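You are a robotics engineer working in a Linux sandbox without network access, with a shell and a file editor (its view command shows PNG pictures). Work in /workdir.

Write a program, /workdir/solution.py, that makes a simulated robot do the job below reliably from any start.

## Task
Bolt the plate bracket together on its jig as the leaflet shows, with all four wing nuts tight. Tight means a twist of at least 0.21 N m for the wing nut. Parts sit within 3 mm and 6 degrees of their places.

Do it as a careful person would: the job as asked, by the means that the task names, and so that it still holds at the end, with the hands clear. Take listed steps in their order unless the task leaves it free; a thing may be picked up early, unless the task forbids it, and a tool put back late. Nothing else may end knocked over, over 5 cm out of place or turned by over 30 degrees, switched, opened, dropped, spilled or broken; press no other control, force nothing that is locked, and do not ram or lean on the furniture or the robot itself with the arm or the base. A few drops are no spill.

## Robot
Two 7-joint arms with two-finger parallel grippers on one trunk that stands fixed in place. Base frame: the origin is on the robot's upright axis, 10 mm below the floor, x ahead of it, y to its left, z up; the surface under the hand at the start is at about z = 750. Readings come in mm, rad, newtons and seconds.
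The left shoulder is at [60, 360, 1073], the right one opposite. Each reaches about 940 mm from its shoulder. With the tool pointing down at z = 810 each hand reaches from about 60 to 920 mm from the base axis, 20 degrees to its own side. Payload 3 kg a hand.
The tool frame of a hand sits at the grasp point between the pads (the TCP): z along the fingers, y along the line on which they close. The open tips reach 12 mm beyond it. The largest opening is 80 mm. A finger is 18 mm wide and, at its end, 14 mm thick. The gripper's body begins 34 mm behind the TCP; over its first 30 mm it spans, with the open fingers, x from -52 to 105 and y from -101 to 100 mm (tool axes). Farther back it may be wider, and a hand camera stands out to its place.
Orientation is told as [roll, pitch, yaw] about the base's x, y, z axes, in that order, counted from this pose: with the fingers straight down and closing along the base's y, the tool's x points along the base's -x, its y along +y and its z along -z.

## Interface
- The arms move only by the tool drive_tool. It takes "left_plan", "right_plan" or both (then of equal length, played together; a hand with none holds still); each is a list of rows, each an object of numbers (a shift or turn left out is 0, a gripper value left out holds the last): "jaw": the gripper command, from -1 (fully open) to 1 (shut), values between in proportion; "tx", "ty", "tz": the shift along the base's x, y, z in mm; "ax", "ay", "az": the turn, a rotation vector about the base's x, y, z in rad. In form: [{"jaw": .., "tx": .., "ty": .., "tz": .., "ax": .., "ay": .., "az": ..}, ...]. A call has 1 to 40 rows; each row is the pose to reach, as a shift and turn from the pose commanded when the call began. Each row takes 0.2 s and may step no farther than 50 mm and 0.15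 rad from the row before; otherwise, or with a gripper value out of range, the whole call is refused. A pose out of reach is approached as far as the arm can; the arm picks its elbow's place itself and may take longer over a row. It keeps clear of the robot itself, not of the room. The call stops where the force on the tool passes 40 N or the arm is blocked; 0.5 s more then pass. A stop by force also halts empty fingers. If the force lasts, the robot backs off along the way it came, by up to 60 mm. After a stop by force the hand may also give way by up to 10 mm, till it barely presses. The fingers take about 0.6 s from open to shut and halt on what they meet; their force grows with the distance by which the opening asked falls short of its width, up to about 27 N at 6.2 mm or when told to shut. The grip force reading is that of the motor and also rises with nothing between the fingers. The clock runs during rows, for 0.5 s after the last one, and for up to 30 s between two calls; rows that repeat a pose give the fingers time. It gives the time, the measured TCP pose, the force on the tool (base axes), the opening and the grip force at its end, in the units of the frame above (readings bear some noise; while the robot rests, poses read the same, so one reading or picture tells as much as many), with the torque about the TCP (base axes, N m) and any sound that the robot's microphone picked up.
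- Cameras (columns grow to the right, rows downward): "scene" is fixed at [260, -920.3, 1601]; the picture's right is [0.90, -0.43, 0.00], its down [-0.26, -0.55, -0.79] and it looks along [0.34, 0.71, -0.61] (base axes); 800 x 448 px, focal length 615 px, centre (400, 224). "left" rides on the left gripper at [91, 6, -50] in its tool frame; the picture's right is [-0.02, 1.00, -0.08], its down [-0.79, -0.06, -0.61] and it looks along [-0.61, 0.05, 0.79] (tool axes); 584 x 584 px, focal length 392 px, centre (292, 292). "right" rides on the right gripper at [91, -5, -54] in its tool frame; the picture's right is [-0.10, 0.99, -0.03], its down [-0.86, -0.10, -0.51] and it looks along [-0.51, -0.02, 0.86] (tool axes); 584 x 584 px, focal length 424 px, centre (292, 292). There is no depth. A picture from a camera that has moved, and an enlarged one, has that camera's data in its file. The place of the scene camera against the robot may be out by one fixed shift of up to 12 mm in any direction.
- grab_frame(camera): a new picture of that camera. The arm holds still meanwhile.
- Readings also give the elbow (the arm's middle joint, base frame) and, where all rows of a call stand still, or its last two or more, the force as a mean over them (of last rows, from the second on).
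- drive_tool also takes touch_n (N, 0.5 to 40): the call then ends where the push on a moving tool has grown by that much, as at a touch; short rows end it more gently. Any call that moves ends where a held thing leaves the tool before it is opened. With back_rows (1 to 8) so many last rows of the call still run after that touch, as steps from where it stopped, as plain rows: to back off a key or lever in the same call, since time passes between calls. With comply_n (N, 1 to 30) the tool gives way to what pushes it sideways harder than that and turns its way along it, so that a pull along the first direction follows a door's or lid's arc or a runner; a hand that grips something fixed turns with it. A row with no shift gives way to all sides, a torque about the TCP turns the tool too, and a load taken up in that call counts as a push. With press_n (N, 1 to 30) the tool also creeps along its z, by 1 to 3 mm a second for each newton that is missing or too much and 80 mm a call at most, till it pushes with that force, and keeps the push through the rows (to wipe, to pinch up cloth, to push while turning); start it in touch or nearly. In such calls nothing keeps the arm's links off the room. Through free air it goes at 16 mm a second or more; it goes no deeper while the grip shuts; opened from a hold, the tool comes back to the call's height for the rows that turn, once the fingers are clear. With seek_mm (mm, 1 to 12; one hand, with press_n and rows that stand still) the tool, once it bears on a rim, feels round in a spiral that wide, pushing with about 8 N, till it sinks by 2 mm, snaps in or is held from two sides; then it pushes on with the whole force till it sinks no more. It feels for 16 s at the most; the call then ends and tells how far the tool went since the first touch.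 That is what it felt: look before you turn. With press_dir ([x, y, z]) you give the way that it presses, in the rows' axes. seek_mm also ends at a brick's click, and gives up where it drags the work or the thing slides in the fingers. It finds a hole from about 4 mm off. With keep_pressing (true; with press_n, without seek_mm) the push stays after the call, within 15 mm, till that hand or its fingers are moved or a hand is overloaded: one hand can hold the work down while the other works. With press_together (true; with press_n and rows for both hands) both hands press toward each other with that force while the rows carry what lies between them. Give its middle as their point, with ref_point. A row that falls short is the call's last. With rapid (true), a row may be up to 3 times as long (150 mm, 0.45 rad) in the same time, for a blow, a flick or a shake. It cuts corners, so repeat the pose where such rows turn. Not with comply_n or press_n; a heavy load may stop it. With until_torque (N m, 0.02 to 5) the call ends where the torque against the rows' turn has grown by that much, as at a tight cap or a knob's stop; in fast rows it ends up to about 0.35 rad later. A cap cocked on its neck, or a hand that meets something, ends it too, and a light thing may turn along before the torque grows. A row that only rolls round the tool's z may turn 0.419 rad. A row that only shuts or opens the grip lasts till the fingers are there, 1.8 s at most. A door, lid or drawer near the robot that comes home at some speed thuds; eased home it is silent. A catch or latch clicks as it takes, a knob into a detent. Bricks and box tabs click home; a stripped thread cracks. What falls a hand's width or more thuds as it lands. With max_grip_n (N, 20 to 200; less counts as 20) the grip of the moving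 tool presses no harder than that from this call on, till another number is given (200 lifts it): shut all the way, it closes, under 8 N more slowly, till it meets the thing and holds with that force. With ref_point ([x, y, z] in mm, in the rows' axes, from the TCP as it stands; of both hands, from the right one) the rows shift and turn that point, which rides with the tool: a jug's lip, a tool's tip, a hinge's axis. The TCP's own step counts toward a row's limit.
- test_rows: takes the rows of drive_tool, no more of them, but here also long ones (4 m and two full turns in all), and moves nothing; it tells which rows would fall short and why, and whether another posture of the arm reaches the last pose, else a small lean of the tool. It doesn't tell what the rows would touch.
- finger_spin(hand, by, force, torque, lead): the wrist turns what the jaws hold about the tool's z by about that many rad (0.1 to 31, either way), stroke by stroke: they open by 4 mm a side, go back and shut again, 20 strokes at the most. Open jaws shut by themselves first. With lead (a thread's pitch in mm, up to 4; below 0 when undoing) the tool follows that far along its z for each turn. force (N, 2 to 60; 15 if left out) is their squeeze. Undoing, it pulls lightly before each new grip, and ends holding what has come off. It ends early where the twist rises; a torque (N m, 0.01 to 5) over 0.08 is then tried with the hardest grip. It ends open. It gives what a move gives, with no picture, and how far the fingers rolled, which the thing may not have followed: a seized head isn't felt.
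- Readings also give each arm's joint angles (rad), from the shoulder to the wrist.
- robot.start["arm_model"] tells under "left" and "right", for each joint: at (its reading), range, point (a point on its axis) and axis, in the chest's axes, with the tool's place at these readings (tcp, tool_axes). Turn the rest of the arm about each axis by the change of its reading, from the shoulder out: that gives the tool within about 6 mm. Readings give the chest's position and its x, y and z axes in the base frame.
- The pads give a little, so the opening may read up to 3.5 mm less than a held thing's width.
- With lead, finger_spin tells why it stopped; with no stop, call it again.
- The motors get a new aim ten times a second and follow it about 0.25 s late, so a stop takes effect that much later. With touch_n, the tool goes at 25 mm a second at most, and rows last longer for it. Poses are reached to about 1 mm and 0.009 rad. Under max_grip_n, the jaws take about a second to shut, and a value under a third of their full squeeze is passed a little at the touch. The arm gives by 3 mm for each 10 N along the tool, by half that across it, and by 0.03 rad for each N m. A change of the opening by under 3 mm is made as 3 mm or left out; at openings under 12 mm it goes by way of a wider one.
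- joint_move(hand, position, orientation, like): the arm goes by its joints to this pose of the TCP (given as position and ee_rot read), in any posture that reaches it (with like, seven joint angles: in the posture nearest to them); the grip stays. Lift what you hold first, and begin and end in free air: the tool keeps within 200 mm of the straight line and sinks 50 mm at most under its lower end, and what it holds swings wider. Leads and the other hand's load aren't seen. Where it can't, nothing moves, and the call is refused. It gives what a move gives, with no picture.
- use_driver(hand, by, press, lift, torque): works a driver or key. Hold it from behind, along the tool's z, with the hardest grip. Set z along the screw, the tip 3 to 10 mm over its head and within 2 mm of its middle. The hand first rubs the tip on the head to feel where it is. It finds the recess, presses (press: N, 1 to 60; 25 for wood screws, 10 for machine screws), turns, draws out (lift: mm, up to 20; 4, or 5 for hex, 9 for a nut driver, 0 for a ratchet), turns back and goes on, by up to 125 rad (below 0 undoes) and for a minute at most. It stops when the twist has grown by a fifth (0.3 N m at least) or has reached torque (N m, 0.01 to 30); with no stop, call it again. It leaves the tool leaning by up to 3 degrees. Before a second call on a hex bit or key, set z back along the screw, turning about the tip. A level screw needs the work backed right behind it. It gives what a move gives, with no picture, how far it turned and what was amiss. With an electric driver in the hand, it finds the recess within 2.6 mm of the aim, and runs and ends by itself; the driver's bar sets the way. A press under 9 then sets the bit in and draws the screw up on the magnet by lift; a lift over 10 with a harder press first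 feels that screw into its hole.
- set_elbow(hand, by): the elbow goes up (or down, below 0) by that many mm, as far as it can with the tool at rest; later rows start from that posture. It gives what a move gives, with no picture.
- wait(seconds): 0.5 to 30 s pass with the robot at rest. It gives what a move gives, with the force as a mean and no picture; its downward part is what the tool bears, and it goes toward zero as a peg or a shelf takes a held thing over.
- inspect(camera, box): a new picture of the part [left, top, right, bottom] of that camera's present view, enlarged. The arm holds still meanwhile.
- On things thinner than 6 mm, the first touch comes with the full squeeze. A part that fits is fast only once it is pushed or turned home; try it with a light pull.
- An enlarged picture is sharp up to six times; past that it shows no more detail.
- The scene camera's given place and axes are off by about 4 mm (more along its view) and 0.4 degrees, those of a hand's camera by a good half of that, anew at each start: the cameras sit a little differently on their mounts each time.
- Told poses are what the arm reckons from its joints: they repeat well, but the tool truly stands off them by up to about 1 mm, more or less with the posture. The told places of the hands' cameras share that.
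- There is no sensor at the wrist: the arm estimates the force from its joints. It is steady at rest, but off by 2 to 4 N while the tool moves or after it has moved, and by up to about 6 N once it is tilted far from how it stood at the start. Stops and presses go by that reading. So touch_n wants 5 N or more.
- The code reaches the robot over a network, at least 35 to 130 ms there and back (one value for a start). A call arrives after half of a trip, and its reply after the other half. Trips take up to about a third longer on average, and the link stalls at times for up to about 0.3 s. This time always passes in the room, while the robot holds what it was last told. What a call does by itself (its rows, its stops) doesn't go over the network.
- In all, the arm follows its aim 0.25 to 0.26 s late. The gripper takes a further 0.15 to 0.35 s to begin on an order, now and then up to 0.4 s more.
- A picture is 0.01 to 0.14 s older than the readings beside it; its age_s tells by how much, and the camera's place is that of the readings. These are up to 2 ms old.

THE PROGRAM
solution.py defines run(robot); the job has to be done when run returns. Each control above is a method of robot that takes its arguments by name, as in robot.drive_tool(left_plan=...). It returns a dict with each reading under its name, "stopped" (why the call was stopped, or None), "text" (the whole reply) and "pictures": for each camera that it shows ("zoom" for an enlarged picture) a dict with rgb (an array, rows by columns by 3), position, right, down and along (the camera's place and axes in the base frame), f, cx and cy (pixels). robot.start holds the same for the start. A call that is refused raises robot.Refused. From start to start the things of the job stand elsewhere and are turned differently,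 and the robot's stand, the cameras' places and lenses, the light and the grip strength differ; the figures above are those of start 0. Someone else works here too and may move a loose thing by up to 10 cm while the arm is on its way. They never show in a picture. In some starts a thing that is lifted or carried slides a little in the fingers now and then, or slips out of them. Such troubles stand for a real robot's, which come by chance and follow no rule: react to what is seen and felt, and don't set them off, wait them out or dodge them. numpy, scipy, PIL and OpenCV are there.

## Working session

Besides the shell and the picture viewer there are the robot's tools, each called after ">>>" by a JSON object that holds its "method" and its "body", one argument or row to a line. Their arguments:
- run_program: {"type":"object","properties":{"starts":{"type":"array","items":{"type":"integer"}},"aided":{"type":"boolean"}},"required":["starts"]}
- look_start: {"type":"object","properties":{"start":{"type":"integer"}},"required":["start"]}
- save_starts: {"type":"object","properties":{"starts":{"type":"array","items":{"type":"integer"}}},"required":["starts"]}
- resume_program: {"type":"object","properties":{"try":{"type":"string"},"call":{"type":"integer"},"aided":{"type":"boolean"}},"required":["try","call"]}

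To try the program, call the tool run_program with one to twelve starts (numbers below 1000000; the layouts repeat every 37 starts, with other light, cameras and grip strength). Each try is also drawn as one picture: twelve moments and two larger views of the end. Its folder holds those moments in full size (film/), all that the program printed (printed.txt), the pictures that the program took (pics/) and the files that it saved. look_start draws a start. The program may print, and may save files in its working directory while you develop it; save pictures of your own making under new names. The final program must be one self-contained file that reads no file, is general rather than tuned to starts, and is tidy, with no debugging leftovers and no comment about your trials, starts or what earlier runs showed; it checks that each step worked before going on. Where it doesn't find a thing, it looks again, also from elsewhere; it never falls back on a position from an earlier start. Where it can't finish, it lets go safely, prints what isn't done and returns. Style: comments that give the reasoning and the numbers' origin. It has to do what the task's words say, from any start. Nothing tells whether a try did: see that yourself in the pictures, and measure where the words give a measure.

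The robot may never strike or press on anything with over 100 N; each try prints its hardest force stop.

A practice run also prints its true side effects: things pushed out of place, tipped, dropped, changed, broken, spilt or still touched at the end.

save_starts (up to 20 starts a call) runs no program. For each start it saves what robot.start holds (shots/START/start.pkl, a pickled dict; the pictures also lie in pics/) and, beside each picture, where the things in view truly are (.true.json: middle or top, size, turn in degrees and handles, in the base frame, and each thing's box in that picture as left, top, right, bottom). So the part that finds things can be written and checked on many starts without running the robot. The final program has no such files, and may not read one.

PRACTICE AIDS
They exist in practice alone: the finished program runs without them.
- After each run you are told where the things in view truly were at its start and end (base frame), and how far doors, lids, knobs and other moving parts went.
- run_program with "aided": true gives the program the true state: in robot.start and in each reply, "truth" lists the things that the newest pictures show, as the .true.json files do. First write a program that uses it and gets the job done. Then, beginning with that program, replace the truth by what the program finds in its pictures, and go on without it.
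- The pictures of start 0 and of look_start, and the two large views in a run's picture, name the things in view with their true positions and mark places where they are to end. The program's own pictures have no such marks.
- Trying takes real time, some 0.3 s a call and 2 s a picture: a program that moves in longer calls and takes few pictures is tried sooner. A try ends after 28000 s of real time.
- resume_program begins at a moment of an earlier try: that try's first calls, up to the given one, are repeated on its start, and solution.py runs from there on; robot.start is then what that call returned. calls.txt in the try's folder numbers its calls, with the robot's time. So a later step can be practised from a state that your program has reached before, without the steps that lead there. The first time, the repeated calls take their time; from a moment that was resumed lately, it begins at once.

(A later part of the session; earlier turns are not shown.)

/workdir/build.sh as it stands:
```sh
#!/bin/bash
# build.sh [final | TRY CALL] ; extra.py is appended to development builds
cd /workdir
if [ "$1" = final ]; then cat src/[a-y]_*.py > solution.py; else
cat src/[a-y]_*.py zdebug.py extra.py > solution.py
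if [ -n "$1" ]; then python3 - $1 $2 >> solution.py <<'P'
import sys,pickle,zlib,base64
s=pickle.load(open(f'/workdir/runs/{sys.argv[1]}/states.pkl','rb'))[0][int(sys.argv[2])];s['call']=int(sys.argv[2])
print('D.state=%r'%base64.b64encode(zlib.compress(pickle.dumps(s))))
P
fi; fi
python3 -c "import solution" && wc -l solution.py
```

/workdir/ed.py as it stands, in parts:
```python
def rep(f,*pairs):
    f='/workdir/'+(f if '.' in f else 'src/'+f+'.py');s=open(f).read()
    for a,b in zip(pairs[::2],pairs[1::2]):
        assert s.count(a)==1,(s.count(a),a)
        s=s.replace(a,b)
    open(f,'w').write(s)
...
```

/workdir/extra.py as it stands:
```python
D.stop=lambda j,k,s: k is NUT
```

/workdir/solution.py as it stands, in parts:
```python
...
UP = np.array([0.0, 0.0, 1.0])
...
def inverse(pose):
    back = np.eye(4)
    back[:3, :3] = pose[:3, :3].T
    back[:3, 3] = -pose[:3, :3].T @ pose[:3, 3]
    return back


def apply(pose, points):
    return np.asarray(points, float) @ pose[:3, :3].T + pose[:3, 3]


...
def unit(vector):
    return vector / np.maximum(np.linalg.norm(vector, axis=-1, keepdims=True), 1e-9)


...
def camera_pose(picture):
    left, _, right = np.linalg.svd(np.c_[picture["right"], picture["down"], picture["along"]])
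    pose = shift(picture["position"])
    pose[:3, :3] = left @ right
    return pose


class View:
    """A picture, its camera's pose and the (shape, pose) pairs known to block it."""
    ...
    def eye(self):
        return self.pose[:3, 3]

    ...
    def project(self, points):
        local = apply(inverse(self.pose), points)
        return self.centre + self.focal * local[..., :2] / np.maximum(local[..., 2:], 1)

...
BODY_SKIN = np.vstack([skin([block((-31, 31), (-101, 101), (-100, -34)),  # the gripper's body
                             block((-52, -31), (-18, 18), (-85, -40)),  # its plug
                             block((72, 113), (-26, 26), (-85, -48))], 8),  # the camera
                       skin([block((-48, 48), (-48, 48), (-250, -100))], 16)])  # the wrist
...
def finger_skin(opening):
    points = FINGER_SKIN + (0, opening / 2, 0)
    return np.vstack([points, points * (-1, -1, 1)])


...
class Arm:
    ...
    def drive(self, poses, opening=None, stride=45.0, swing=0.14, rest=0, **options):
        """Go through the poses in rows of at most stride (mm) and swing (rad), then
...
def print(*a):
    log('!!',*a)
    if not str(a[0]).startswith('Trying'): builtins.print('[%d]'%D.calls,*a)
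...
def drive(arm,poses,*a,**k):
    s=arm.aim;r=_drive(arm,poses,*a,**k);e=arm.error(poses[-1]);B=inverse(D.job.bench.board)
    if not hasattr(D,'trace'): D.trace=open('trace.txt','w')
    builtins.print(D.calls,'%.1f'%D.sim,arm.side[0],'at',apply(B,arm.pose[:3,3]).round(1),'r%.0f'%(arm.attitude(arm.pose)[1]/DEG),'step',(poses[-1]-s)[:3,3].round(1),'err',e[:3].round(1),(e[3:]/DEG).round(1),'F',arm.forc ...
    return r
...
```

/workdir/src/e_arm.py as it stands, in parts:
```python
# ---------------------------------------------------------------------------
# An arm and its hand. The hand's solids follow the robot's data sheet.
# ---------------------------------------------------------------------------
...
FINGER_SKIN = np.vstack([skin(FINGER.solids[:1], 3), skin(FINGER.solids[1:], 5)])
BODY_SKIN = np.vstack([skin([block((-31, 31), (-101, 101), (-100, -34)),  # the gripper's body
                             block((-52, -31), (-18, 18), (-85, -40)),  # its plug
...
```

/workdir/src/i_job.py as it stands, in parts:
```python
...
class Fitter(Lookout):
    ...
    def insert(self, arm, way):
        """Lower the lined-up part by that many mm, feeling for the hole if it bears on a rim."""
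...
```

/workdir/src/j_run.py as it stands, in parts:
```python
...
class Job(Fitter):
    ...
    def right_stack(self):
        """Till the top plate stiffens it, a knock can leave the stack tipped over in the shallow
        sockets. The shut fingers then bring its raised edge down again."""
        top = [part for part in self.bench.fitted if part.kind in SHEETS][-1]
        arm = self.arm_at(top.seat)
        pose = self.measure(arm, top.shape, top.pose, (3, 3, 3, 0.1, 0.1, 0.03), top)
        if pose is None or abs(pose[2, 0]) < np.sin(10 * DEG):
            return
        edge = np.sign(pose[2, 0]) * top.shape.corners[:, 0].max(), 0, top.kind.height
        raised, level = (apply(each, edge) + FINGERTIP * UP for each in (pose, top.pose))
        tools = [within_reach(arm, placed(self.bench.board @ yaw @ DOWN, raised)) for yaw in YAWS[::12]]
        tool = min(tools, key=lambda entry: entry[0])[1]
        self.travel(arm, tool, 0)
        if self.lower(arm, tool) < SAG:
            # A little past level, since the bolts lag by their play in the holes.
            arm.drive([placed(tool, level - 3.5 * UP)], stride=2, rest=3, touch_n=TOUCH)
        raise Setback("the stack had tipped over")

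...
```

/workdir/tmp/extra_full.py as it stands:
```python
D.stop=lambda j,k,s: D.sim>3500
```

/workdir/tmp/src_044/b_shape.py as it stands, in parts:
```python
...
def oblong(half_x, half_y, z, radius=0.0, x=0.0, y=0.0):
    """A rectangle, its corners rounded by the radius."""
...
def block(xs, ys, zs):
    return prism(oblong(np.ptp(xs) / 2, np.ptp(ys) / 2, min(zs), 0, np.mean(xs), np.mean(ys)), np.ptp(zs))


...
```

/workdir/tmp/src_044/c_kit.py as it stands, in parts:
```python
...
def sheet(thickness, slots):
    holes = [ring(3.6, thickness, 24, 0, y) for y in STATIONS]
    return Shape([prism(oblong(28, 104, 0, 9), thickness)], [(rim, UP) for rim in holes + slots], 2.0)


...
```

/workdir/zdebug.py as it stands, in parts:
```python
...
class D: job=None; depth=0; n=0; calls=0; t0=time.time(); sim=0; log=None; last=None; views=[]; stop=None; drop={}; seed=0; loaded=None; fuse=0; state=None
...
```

View /workdir/tmp/m.png

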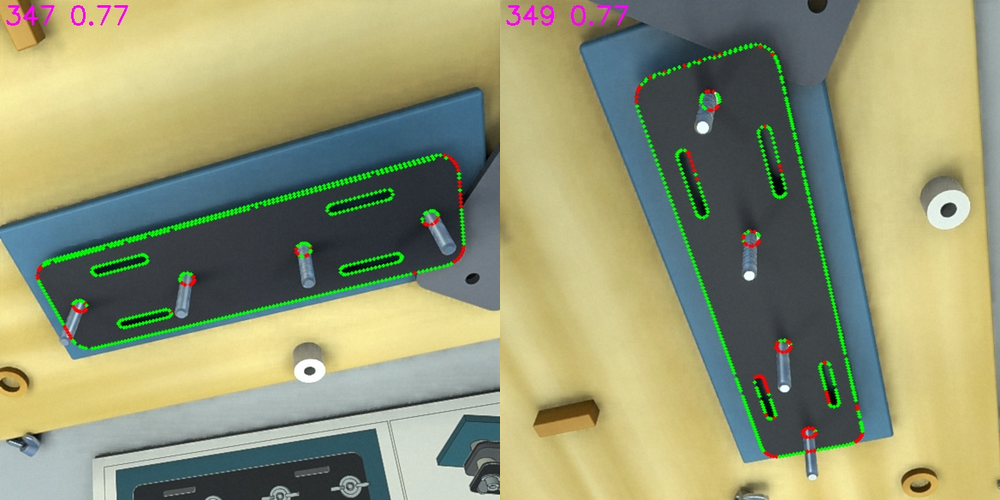

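```bash
cd /workdir && sed -i 's/level - 3.5 \* UP/level - 1.5 * UP/' src/j_run.py; sed -n 120,160p zdebug.py; cat src/f_bench.py
```

```text
_run=run;_steps=steps
def run(robot):
    global steps
    if D.state:
        s=pickle.loads(zlib.decompress(base64.b64decode(D.state)));D.calls=s['call']
        def fb(j):
            restore(j,s)
            for arm in sorted(j.arms,key=lambda a:a not in j.out):
                j.go_to_see(arm, apply(j.bench.board, JIG.corners[4:8]), 290, angles=(24,));arm.overview=arm.aim;arm.jig_seen=j.see_jig(arm)
        Fitter.find_bench=fb
    try: _run(Spy(robot))
    except SystemExit: pass
    except Exception: print(traceback.format_exc()[-330:])
    flush();pickle.dump((STATES,POSES),open('states.pkl','wb'))
    import resource;print('fitted',len(D.job.bench.fitted),'real %.0f'%(time.time()-D.t0),'MB',resource.getrusage(0).ru_maxrss//1024)
# ---------------------------------------------------------------------------
# What lies where on the bench.
# ---------------------------------------------------------------------------

SHEET_FACE = grid(100, 4) * (0.25, 1, 1)  # points all over a sheet's underside


def drawn_in(points):
    """A part's points, moved 2 mm toward its middle as seen from above: it may touch what stands beside it."""
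    return points - 2 * unit((points - points.mean(0)) * (1, 1, 0))


class Relief:
    """The height of the topmost thing over each square mm of the table."""

    SIZE = (1400, 2000)
    CORNER = np.array([0, -900])

    def __init__(self, table, things):
        self.heights = np.full(self.SIZE, table, np.float32)
        self.widened = {0: self.heights}
        for shape, pose in things:
            for solid, (normals, offsets) in zip(shape.solids, shape.planes):
                outline = apply(pose, np.vstack(solid))[:, :2] - self.CORNER
                low = np.floor(outline.min(0)).astype(int)
                mask = np.zeros(np.ceil(outline.max(0)).astype(int) - low + 1, np.uint8)
                cv2.fillConvexPoly(mask, cv2.convexHull(np.round(outline - low)[:, ::-1].astype(np.int32)), 1)
                cells = np.argwhere(mask) + low
                normals = normals @ pose[:3, :3].T
                upper = normals[:, 2] > 0.2
                normals, offsets = normals[upper], offsets[upper] + normals[upper] @ pose[:3, 3]
                tops = ((offsets - (cells + self.CORNER) @ normals[:, :2].T) / normals[:, 2]).min(1)
                cells = tuple(np.clip(cells, 0, np.array(self.SIZE) - 1).T)
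                self.heights[cells] = np.maximum(self.heights[cells], tops)

    def under(self, points, margin=0):
        """The greatest height within the margin (mm) of each point."""
        if margin not in self.widened:
            disc = cv2.getStructuringElement(cv2.MORPH_ELLIPSE, (2 * margin + 1,) * 2)
            self.widened[margin] = cv2.dilate(self.heights, disc)
        cells = (np.asarray(points)[..., :2] - self.CORNER + 0.5).astype(int)
        return self.widened[margin].take(cells @ (self.SIZE[1], 1), mode="clip")

    def clearance(self, points, margin):
        return np.min(points[:, 2] - self.under(points, margin))

    def drop(self, points, eye):
        """One view leaves a thing's distance open: the shift along the line of sight that brings it
        to bear on what lies under its middle."""
        shifts = np.outer(np.arange(-70, 70, 0.5), unit(points.mean(0) - eye))
        moved = np.vstack([np.r_[points[:, :2].mean(0), points[:, 2].min()], points]) + shifts[:, None]
        sunk = moved[..., 2] < self.under(moved)
        free = np.flatnonzero(~sunk[:sunk[:, 0].argmax()].any(1))
        return shifts[free[-1]] if len(free) else np.zeros(3)

    def landed(self, shape, pose, eye):
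        return shift(self.drop(drawn_in(apply(pose, shape.points[::5])), eye)) @ pose

    def laid(self, sheet_pose):
        """How a sheet comes to lie there: in the plane above all things that puts its middle lowest."""
        level = placed(turn(0, 0, heading(sheet_pose[:3, 1]) - np.pi / 2), sheet_pose[:3, 3])
        heights = self.under(apply(level, SHEET_FACE))
        rise_x, rise_y, level[2, 3] = linprog(UP, -(SHEET_FACE + UP), -heights, bounds=(None, None)).x
        return level @ aligning(UP, (-rise_x, -rise_y, 1))


class Bench:
    def __init__(self, board, leaflet_pose):
        self.level, self.leaflet = board[2, 3], leaflet_pose
        self.loose, self.fitted = [], []
        self.last_loss, self.searched = apply(board, (-60, -400, 0)), False  # a search starts among the pegs
        self.fruitless = False  # the last search left a part unfound, so the next follows fainter clues
        self.lay_board(board)

    def lay_board(self, board):
        self.board = board
        self.fixtures = [(JIG, board), (LEAFLET, self.leaflet)] + [
            (shape, board @ pose) for shape, poses in ((PEG, PEGS), (WOOD_RING, WOOD_RINGS), (REST, RESTS))
            for pose in poses]
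        self.bare = self.relief([])
        self.overhead = Relief(self.level + BRACKET_TOP, [(LEAFLET, self.leaflet)])

    def parts(self, without=None):
        return [part for part in self.loose + self.fitted if part is not without]

    def things(self, parts):
        return self.fixtures + [(part.shape, part.pose) for part in parts]

    def relief(self, parts):
        return Relief(self.level + TABLE, [(BOARD, self.board)] + self.things(parts))

    def ground(self, without=None):
        """The relief of all that a part may lie on."""
        return self.relief([part for part in self.parts(without) if part.kind in SHEETS])

    def missing(self, kinds):
        return [kind for kind in kinds if sum(part.kind is kind for part in self.parts()) < kind.count]

    def topmost(self, part):
        """The part itself or, if it is a sheet that others have fallen onto, the highest of those."""
        back = inverse(part.pose)
        above = [other for other in self.loose if other is not part and part.kind in SHEETS and part.shape.hides(
            apply(back @ other.pose, other.shape.points), apply(back, part.middle - 1e4 * UP)).sum() > 5]
        return max(above, key=lambda other: (other.kind not in SHEETS, other.middle[2]), default=part)

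    def beside(self, part, reach):
        """The loose parts within so many mm of a part, the nearest first."""
        gaps = {other: part.shape.distance(apply(inverse(part.pose) @ other.pose, other.shape.points)).min()
                for other in self.loose if other is not part}
        return [other for other in sorted(gaps, key=gaps.get) if gaps[other] < reach]

    def skyline(self, part):
        """What a part is carried over. A small one goes low, so that it can't bounce far if it slips:
        over all that is known, and everywhere over a loose part's height, as someone may move one."""
        if part.kind in SHEETS:
            return self.overhead
        tallest = BOLT if len(self.fitted) < BOLT.count else NUT
        return Relief(self.level + tallest.height + 3, [(BRACKET, self.board)] + self.things(self.parts(part)))

    def on_table(self, points):
        x, y, _ = apply(inverse(self.board), points).T
        return (x > TABLE_EDGE) & (np.abs(y) < TABLE_END)

    def on_jig(self, part):
        x, y, _ = apply(inverse(self.board) @ part.pose, part.shape.points).T
        return np.any((np.abs(x) < 40) & (np.abs(y) < 115))

    def holds(self, part):
        """Whether a part is on the table, and not one of those drawn on the leaflet."""
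        x, y, _ = apply(inverse(self.leaflet), part.middle)
        return self.on_table(part.middle) and (x < 0 or abs(y) > LEAFLET.corners[:, 1].max())

    def settle(self, part, pose):
        """Note a part's measured pose: either end up if both are alike, and on what
        bears it. Gives False if that pose lies sunk in the ground, and so can't be."""
        if part.kind not in (BOLT, NUT) and pose[2, 2] < 0:
            pose = pose @ about(part.shape.middle, turn(np.pi, 0, 0))
        gap = self.ground(part).clearance(apply(pose, part.shape.corners), 0)
        part.pose = shift(0, 0, -gap) @ pose if abs(gap) < 2 else pose
        corners = drawn_in(apply(pose, part.shape.corners))
        return np.mean(corners[:, 2] < self.bare.under(corners) - 2.5) < 0.15

    def is_new(self, part):
        return all(np.linalg.norm(other.middle - part.middle) > 8 + part.shape.radius / 8
                   for other in self.parts() if other.kind is part.kind)

    def add(self, part):
        """Note a newly seen part, unless a known one fills its place."""
        if self.is_new(part):
            self.settle(part, part.pose)
            self.loose.append(part)

    def strike(self, part):
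        """Forget a part that isn't where it was."""
        (self.fitted if part in self.fitted else self.loose).remove(part)
        self.last_loss, self.searched = part.middle, False

    def unexplained(self, view):
        """The view without the edges of the known things."""
        known, label = np.zeros((2, *view.rgb.shape[:2]), np.uint8)
        for shape, pose in self.things(self.parts()) + view.screens:
            bears = shape in (JIG, PLATE.shape, LINER.shape)  # something may lie on these
            view.fill(known, shape.solids[bears:], pose)
            if bears:
                known |= np.isfinite(view.traced(shape, pose, 2))
        view.fill(label, [[LABEL]], self.board)
        if label.any():  # its print is black
            known |= label & (view.rgb.max(2) < 0.4 * np.percentile(view.rgb.max(2)[label > 0], 80))
        # The board's and the label's lines run so close together that a part would vanish among them:
        # there, only edges that run their way are left out.
        lines = np.abs(wrap(view.traced(BOARD, self.board, 3) - view.edge_pixels[1], np.pi)) < 25 * DEG
        return view.masked(lines | cv2.dilate(known, np.ones((11, 11), np.uint8)))

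    def clue(self, view, examined):
        """The most marked new place where the view has edges of no known thing that run
        in more than one direction (shadows of long things run in one), or None."""
        edges = self.unexplained(view).strong_edges
        edges[edges] = self.on_table(view.on_level(np.argwhere(edges)[:, ::-1], self.level + TABLE))
        scale = 1 / view.pixel_size(view.on_level(np.array(edges.shape) / 2, self.level))
        angle = view.edge_pixels[1]
        total, cosine, sine = (cv2.GaussianBlur((edges * weight).astype(np.float32), (0, 0), 7 * scale) * scale
                               for weight in (1, np.cos(2 * angle), np.sin(2 * angle)))
        crossing = total - np.hypot(cosine, sine)  # mm of edge for each square mm; a part has 0.06 or more
        crossing[crossing < 0.7 * cv2.dilate(crossing, np.ones((int(24 * scale),) * 2, np.uint8))] = 0
        for place in examined:
            cv2.circle(crossing, view.project(place).clip(-9999, 9999).astype(int).tolist(), int(17 * scale), 0, -1)
        place = view.on_level(cv2.minMaxLoc(crossing)[3], self.level + 8)
        if crossing.max() < (0.012 if self.fruitless else 0.025):
            return None
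        return place + self.ground().drop(place[None] - 8 * UP, view.eye - 8 * UP)

    def identify(self, view, place, kinds):
        """The small part that best explains the edges at a place, if any does."""
        ground, relief, pixel = self.ground(), self.relief(self.parts()), view.project(place)
        level = np.median(ground.under(place + grid(15, 5)))

        def match(kind, attitudes, span):
            shape, doubt = kind.shape, (3, 3, 1, span, span, 0.2)
            spots = view.on_level(pixel, level + np.array([apply(pose, shape.middle)[2:] for pose in attitudes]))
            guesses = [shift(x, y, level) @ pose for (x, y, _), pose in zip(spots, attitudes)]
            pose, support = search([view], shape, guesses, grid(max(15, shape.radius), 1), doubt)
            if support > 0.25:
                pose, support = tumble([view], shape, ground.landed(shape, pose, view.eye), doubt, (span,))
            part = Part(kind, ground.landed(shape, pose, view.eye), support, view.eye)
            propped = kind.rests_level(pose, 20) or np.ptp(relief.under(part.middle + ring(shape.radius, 0))) > 1
            return [part] if support > SEEN and propped and self.holds(part) and view.allows(shape, pose) else []

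        found = [part for kind in kinds for attitudes in (kind.standing, kind.lying) if attitudes
                 for part in match(kind, attitudes, 0.12)]
        if not any(part.certain for part in found) and np.ptp(relief.under(place + grid(24, 3))) > 1:
            found += [part for kind in self.missing(kinds) or kinds for part in match(kind, kind.leaning, 0.25)]
        # A washer's edges are a part of a spacer's: weigh by their length. A nut seldom balances on its wings.
        return max(found, default=None, key=lambda part: (part.support - 0.4 - 0.08 * (tilt(part.pose) > 150 * DEG))
                   * len(part.shape.edges(part.pose, view.eye)[0]))

    def identify_sheet(self, view, place):
        """The best fit of a missing plate or liner within 200 mm of a place, if there is any."""
        view, doubt, found = self.unexplained(view), (5, 5, 2, 0.03, 0.03, 0.1), []
        # On its rests, on the board, fallen across other things, or leaning on them with one long edge down.
        for level, slant in ((REST_TOP, 0), (0, 0), (30, 0), (50, 0), (16, 35), (24, 60), (28, 80)):
            guesses = [shift(*place[:2], self.level + level) @ turn(0, 0, yaw * DEG) @ turn(0, slant * DEG, 0)
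                       for yaw in range(0, 360 if slant else 180, 3)]
            pose, support = search([view], LINER.shape, guesses, grid(200, 4), doubt, 2.5)
            if support < SURE:
                pose, support = tumble([view], LINER.shape, pose, (5, 5, 8, 0.2, 0.2, 0.1), (0.4, 0.1))
            slots = fit([view], SLOTS, pose @ shift(0, 0, 1), (1, 1, 1, 0.01, 0.01, 0.01))
            kind, pose = (PLATE, slots[0]) if slots[1] > HINTED else (LINER, pose)
            part = Part(kind, *fit([view], kind.shape, pose, doubt, 3), view.eye)
            if part.support > SEEN and self.missing([kind]) and self.holds(part) and self.is_new(part):
                found.append(part)
                if part.certain:
                    break
        return max(found, key=lambda part: part.support, default=None)
```

```bash
cd /workdir && cat src/[a-e]_*.py > solution.py && cat >> solution.py <<'E'
def run(robot):
    arm=Arm(robot,'right');p=robot.start['pictures']['scene'];eye=np.array(p['position'])
    at=np.array([560,-330,1100.]);y=unit(at+(0,0,50)-eye);x=unit(np.cross(y,-UP));z=np.cross(x,y)
    pose=np.eye(4);pose[:3,:3]=np.c_[x,y,z];pose[:3,3]=at
    print(arm.drive([pose],26,rest=3))
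    c=apply(inverse(camera_pose(p)),apply(arm.pose,(25,0,-45)));u=p['f']*c[:2]/c[2]+(p['cx'],p['cy'])
    q=robot.inspect(camera='scene',box=[int(u[0]-110),int(u[1]-62),int(u[0]+110),int(u[1]+62)])['pictures']['zoom']
    v=View(q['rgb'],q['f'],(q['cx'],q['cy']),camera_pose(q),[]);im=cv2.resize(q['rgb'],None,fx=1.6,fy=1.6)
    for P in v.project(apply(arm.pose,np.vstack([BODY_SKIN[np.isin(BODY_SKIN[:,1],(-101,-18,-26))],finger_skin(26)[::5]]))): cv2.circle(im,(int(P[0]*1.6),int(P[1]*1.6)),2,(255,0,0),-1)
    cv2.imwrite('b.jpg',im[...,::-1])
E
```

```text
(no output)
```

>>> {"method": "run_program", "body": {
  "starts": [0],
  "aided": true
}}

```text
start 0: the program ran to its end; ended at 2 s after 2 calls; force stops 0; side effects: none; picture: runs/051_start0/film.png
truly, at the start (base frame, mm): slim bracket plate middle [661.0, 45.0, 774.0], turned 86.0 degrees; grey felt liner middle [779.0, 233.0, 775.0], turned 168.0 degrees; slim bracket plate middle [787.0, 346.0, 774.0], turned 180.0 degrees; long bolt middle [781.0, -261.0, 778.0], turned 5.0 degrees; white spacer middle [776.0, -341.0, 767.0], turned 27.0 degrees; wide washer middle [694.0, -132.0, 769.0], turned -75.0 degrees; long bolt middle [838.0, -283.0, 778.0], turned -4.0 degrees; white spacer middle [585.0, -257.0, 767.0], turned -120.0 degrees; wide washer middle [688.0, -190.0, 769.0], turned 97.0 degrees; long bolt middle [589.0, -180.0, 778.0], turned 27.0 degrees; white spacer middle [864.0, -148.0, 767.0], turned 98.0 degrees; wide washer middle [682.0, -248.0, 769.0], turned 72.0 degrees; long bolt middle [738.0, -106.0, 778.0], turned -83.0 degrees; white spacer middle [843.0, -336.0, 767.0], turned -103.0 degrees; wide washer middle [676.0, -304.0, 769.0], turned -98.0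 degrees; wing nut middle [599.0, -332.0, 765.0], turned 22.0 degrees
truly, at the end (base frame, mm): slim bracket plate middle [661.0, 45.0, 774.0], turned 86.0 degrees; grey felt liner middle [779.0, 233.0, 775.0], turned 168.0 degrees; slim bracket plate middle [787.0, 346.0, 774.0], turned 180.0 degrees; long bolt middle [781.0, -261.0, 778.0], turned 5.0 degrees; white spacer middle [776.0, -341.0, 767.0], turned 27.0 degrees; wide washer middle [694.0, -132.0, 769.0], turned -75.0 degrees; long bolt middle [838.0, -283.0, 778.0], turned -4.0 degrees; white spacer middle [585.0, -257.0, 767.0], turned -120.0 degrees; wide washer middle [688.0, -190.0, 769.0], turned 97.0 degrees; long bolt middle [589.0, -180.0, 778.0], turned 27.0 degrees; white spacer middle [864.0, -148.0, 767.0], turned 98.0 degrees; wide washer middle [682.0, -248.0, 769.0], turned 72.0 degrees; long bolt middle [738.0, -106.0, 778.0], turned -83.0 degrees; white spacer middle [843.0, -336.0, 767.0], turned -103.0 degrees; wide washer middle [676.0, -304.0, 769.0], turned -98.0 degrees; wing nut middle [599.0, -332.0, 765.0], turned 22.0 degrees
None
```

View /workdir/runs/051_start0/b.jpg

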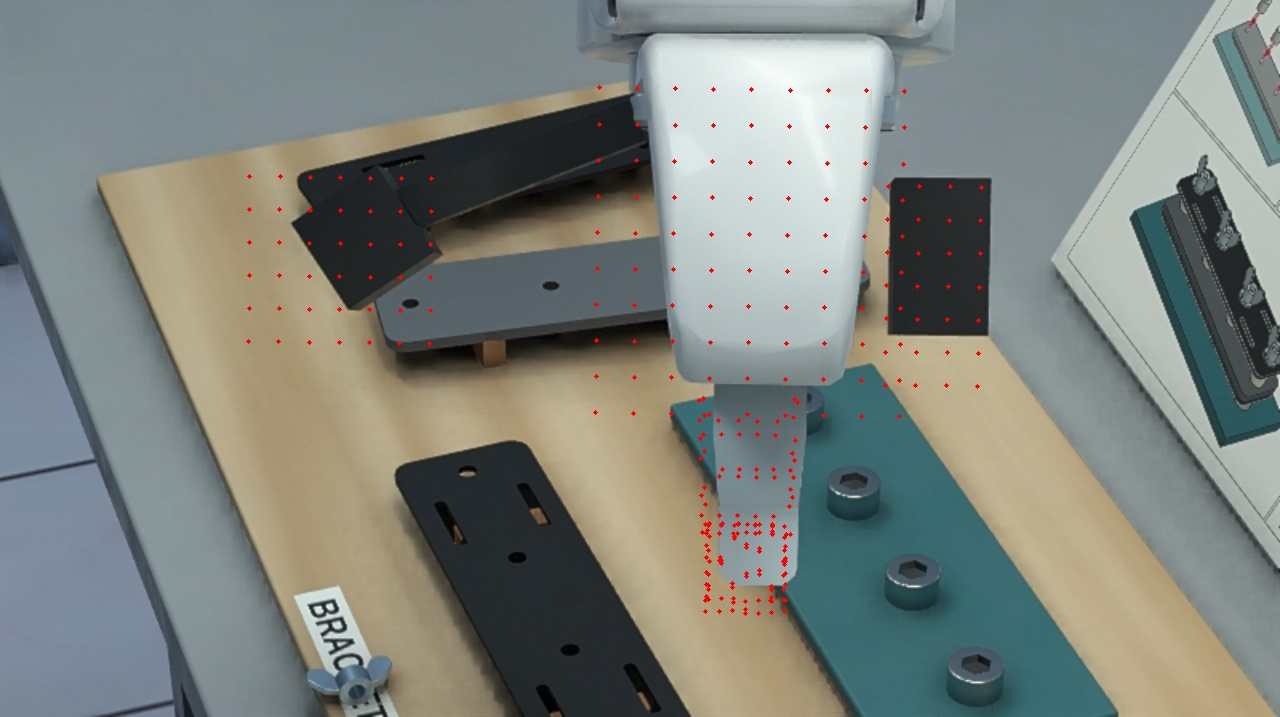

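```bash
cd /workdir && cat > tmp/e.py <<'E'
import sys; sys.path.insert(0,'/workdir')
from ed import *
rep('e_arm',"block((-31, 31), (-101, 101), (-100, -34)),  # the gripper's body","(oblong(32, 101, -100, 0), oblong(19, 101, -34, 0)),  # the gripper's body",
"The hand's solids follow the robot's data sheet.","The hand's solids follow the robot's data sheet and pictures of it.")
E
python3 tmp/e.py; cat src/b_shape.py | head -40; cp tmp/extra_full.py extra.py; ./build.sh; cat t13.py; python3 t13.py 050_start191:494:washer 050_start191:588:washer 050_start191:642:washer
```

```text
# ---------------------------------------------------------------------------
# Shapes: unions of convex solids, with the edges that a camera can see.
# ---------------------------------------------------------------------------

def ring(radius, z, corners=24, x=0.0, y=0.0):
    angles = np.arange(corners) * 2 * np.pi / corners
    return np.c_[x + radius * np.cos(angles), y + radius * np.sin(angles), np.full(corners, z)]


def oblong(half_x, half_y, z, radius=0.0, x=0.0, y=0.0):
    """A rectangle, its corners rounded by the radius."""
    points = []
    for quarter, (sx, sy) in enumerate(((1, 1), (-1, 1), (-1, -1), (1, -1))):
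        for angle in (quarter + np.linspace(0, 1, 5 if radius else 1)) * np.pi / 2:
            points.append((x + sx * (half_x - radius) + radius * np.cos(angle),
                           y + sy * (half_y - radius) + radius * np.sin(angle), z))
    return np.array(points)


def prism(outline, height):
    return outline, outline + height * UP


def block(xs, ys, zs):
    return prism(oblong(np.ptp(xs) / 2, np.ptp(ys) / 2, min(zs), 0, np.mean(xs), np.mean(ys)), np.ptp(zs))


class Shape:
    """Solids are pairs of outlines joined corner by corner. Rims are outlines
    drawn on a face (the mouths of holes), each with that face's normal."""

    def __init__(self, solids, rims=(), spacing=0.8):
        self.solids, self.spacing = solids, spacing
        self.planes = []
        edges = []
        for low, high in solids:
            middle = (low.mean(0) + high.mean(0)) / 2
            low_next, high_next = np.roll(low, -1, 0), np.roll(high, -1, 0)
            sides = unit(np.cross(low_next - low, high - low))
            sides *= np.sign(np.sum(sides * (low - middle), 1))[:, None]
2291 solution.py
from dev import *
A=arms(0)
for a in sys.argv[1:]:
    n,c,k=a.split(':');R=Run(n);b=R.bench(int(c))
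    for p in b.loose:
        if p.kind.name.startswith(k):
            print(n,R.bd(p.pose))
            pl=Planner(b,A,p,shift(0,0 if p.kind in SHEETS else 30,45));t=time.time();m=pl.move(A,(FIT,STAND,SHIFT))
            print('  move',m.grip and (m.use,round(m.cost,1),(inverse(p.pose)@m.grip.tool)[:3,3].round(1),m.grip.tool[:3,2].round(2)),'%.1fs'%(time.time()-t));t=time.time();d=pl.nudge(0)
            print('  drag',d and (d.arm.side,d.press,R.bd(d.tool),(d.way@b.board[:3,:3]).round()),'%.1fs'%(time.time()-t))
050_start191 [-54.2 -84.9   0.2] t1.0 y-29.3
  move ('shift', np.float64(4.5), array([-6.2, -3.6, 10.9]), array([-0., -0., -1.])) 2.4s
  drag ('left', 5, '[-58.1 -85.1  14. ] t180.0 y-167.8', array([-10., -17.,  -0.])) 34.2s
050_start191 [-53.8 -85.9   0.2] t0.8 y-1.9
  move ('shift', np.float64(4.5), array([-6.9, -0.4, 11.1]), array([-0., -0., -1.])) 2.4s
  drag ('left', 5, '[-57.9 -84.1  13.9] t180.0 y-167.8', array([-11., -17.,  -0.])) 30.5s
050_start191 [ -52.7 -101.8    0.5] t0.7 y34.1
  move ('shift', np.float64(4.4), array([-6. ,  3.6, 10.8]), array([-0., -0., -1.])) 2.4s
  drag ('left', 5, '[ -58.6 -104.    14.2] t180.0 y-167.8', array([ -9., -18.,  -0.])) 25.9s
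```

```bash
cd /workdir && cat > tmp/extra_drop.py <<'E'
D.stop=lambda j,k,s: D.sim>3500
D.drop={'bolt':.3,'plate':.4,'liner':.4,'spacer':.3,'washer':.3,'wing nut':.2}
Fitter.stroke=lambda *a:True
E
cp tmp/extra_drop.py extra.py; ./build.sh; cp -r src tmp/src_052
```

```text
2293 solution.py
```

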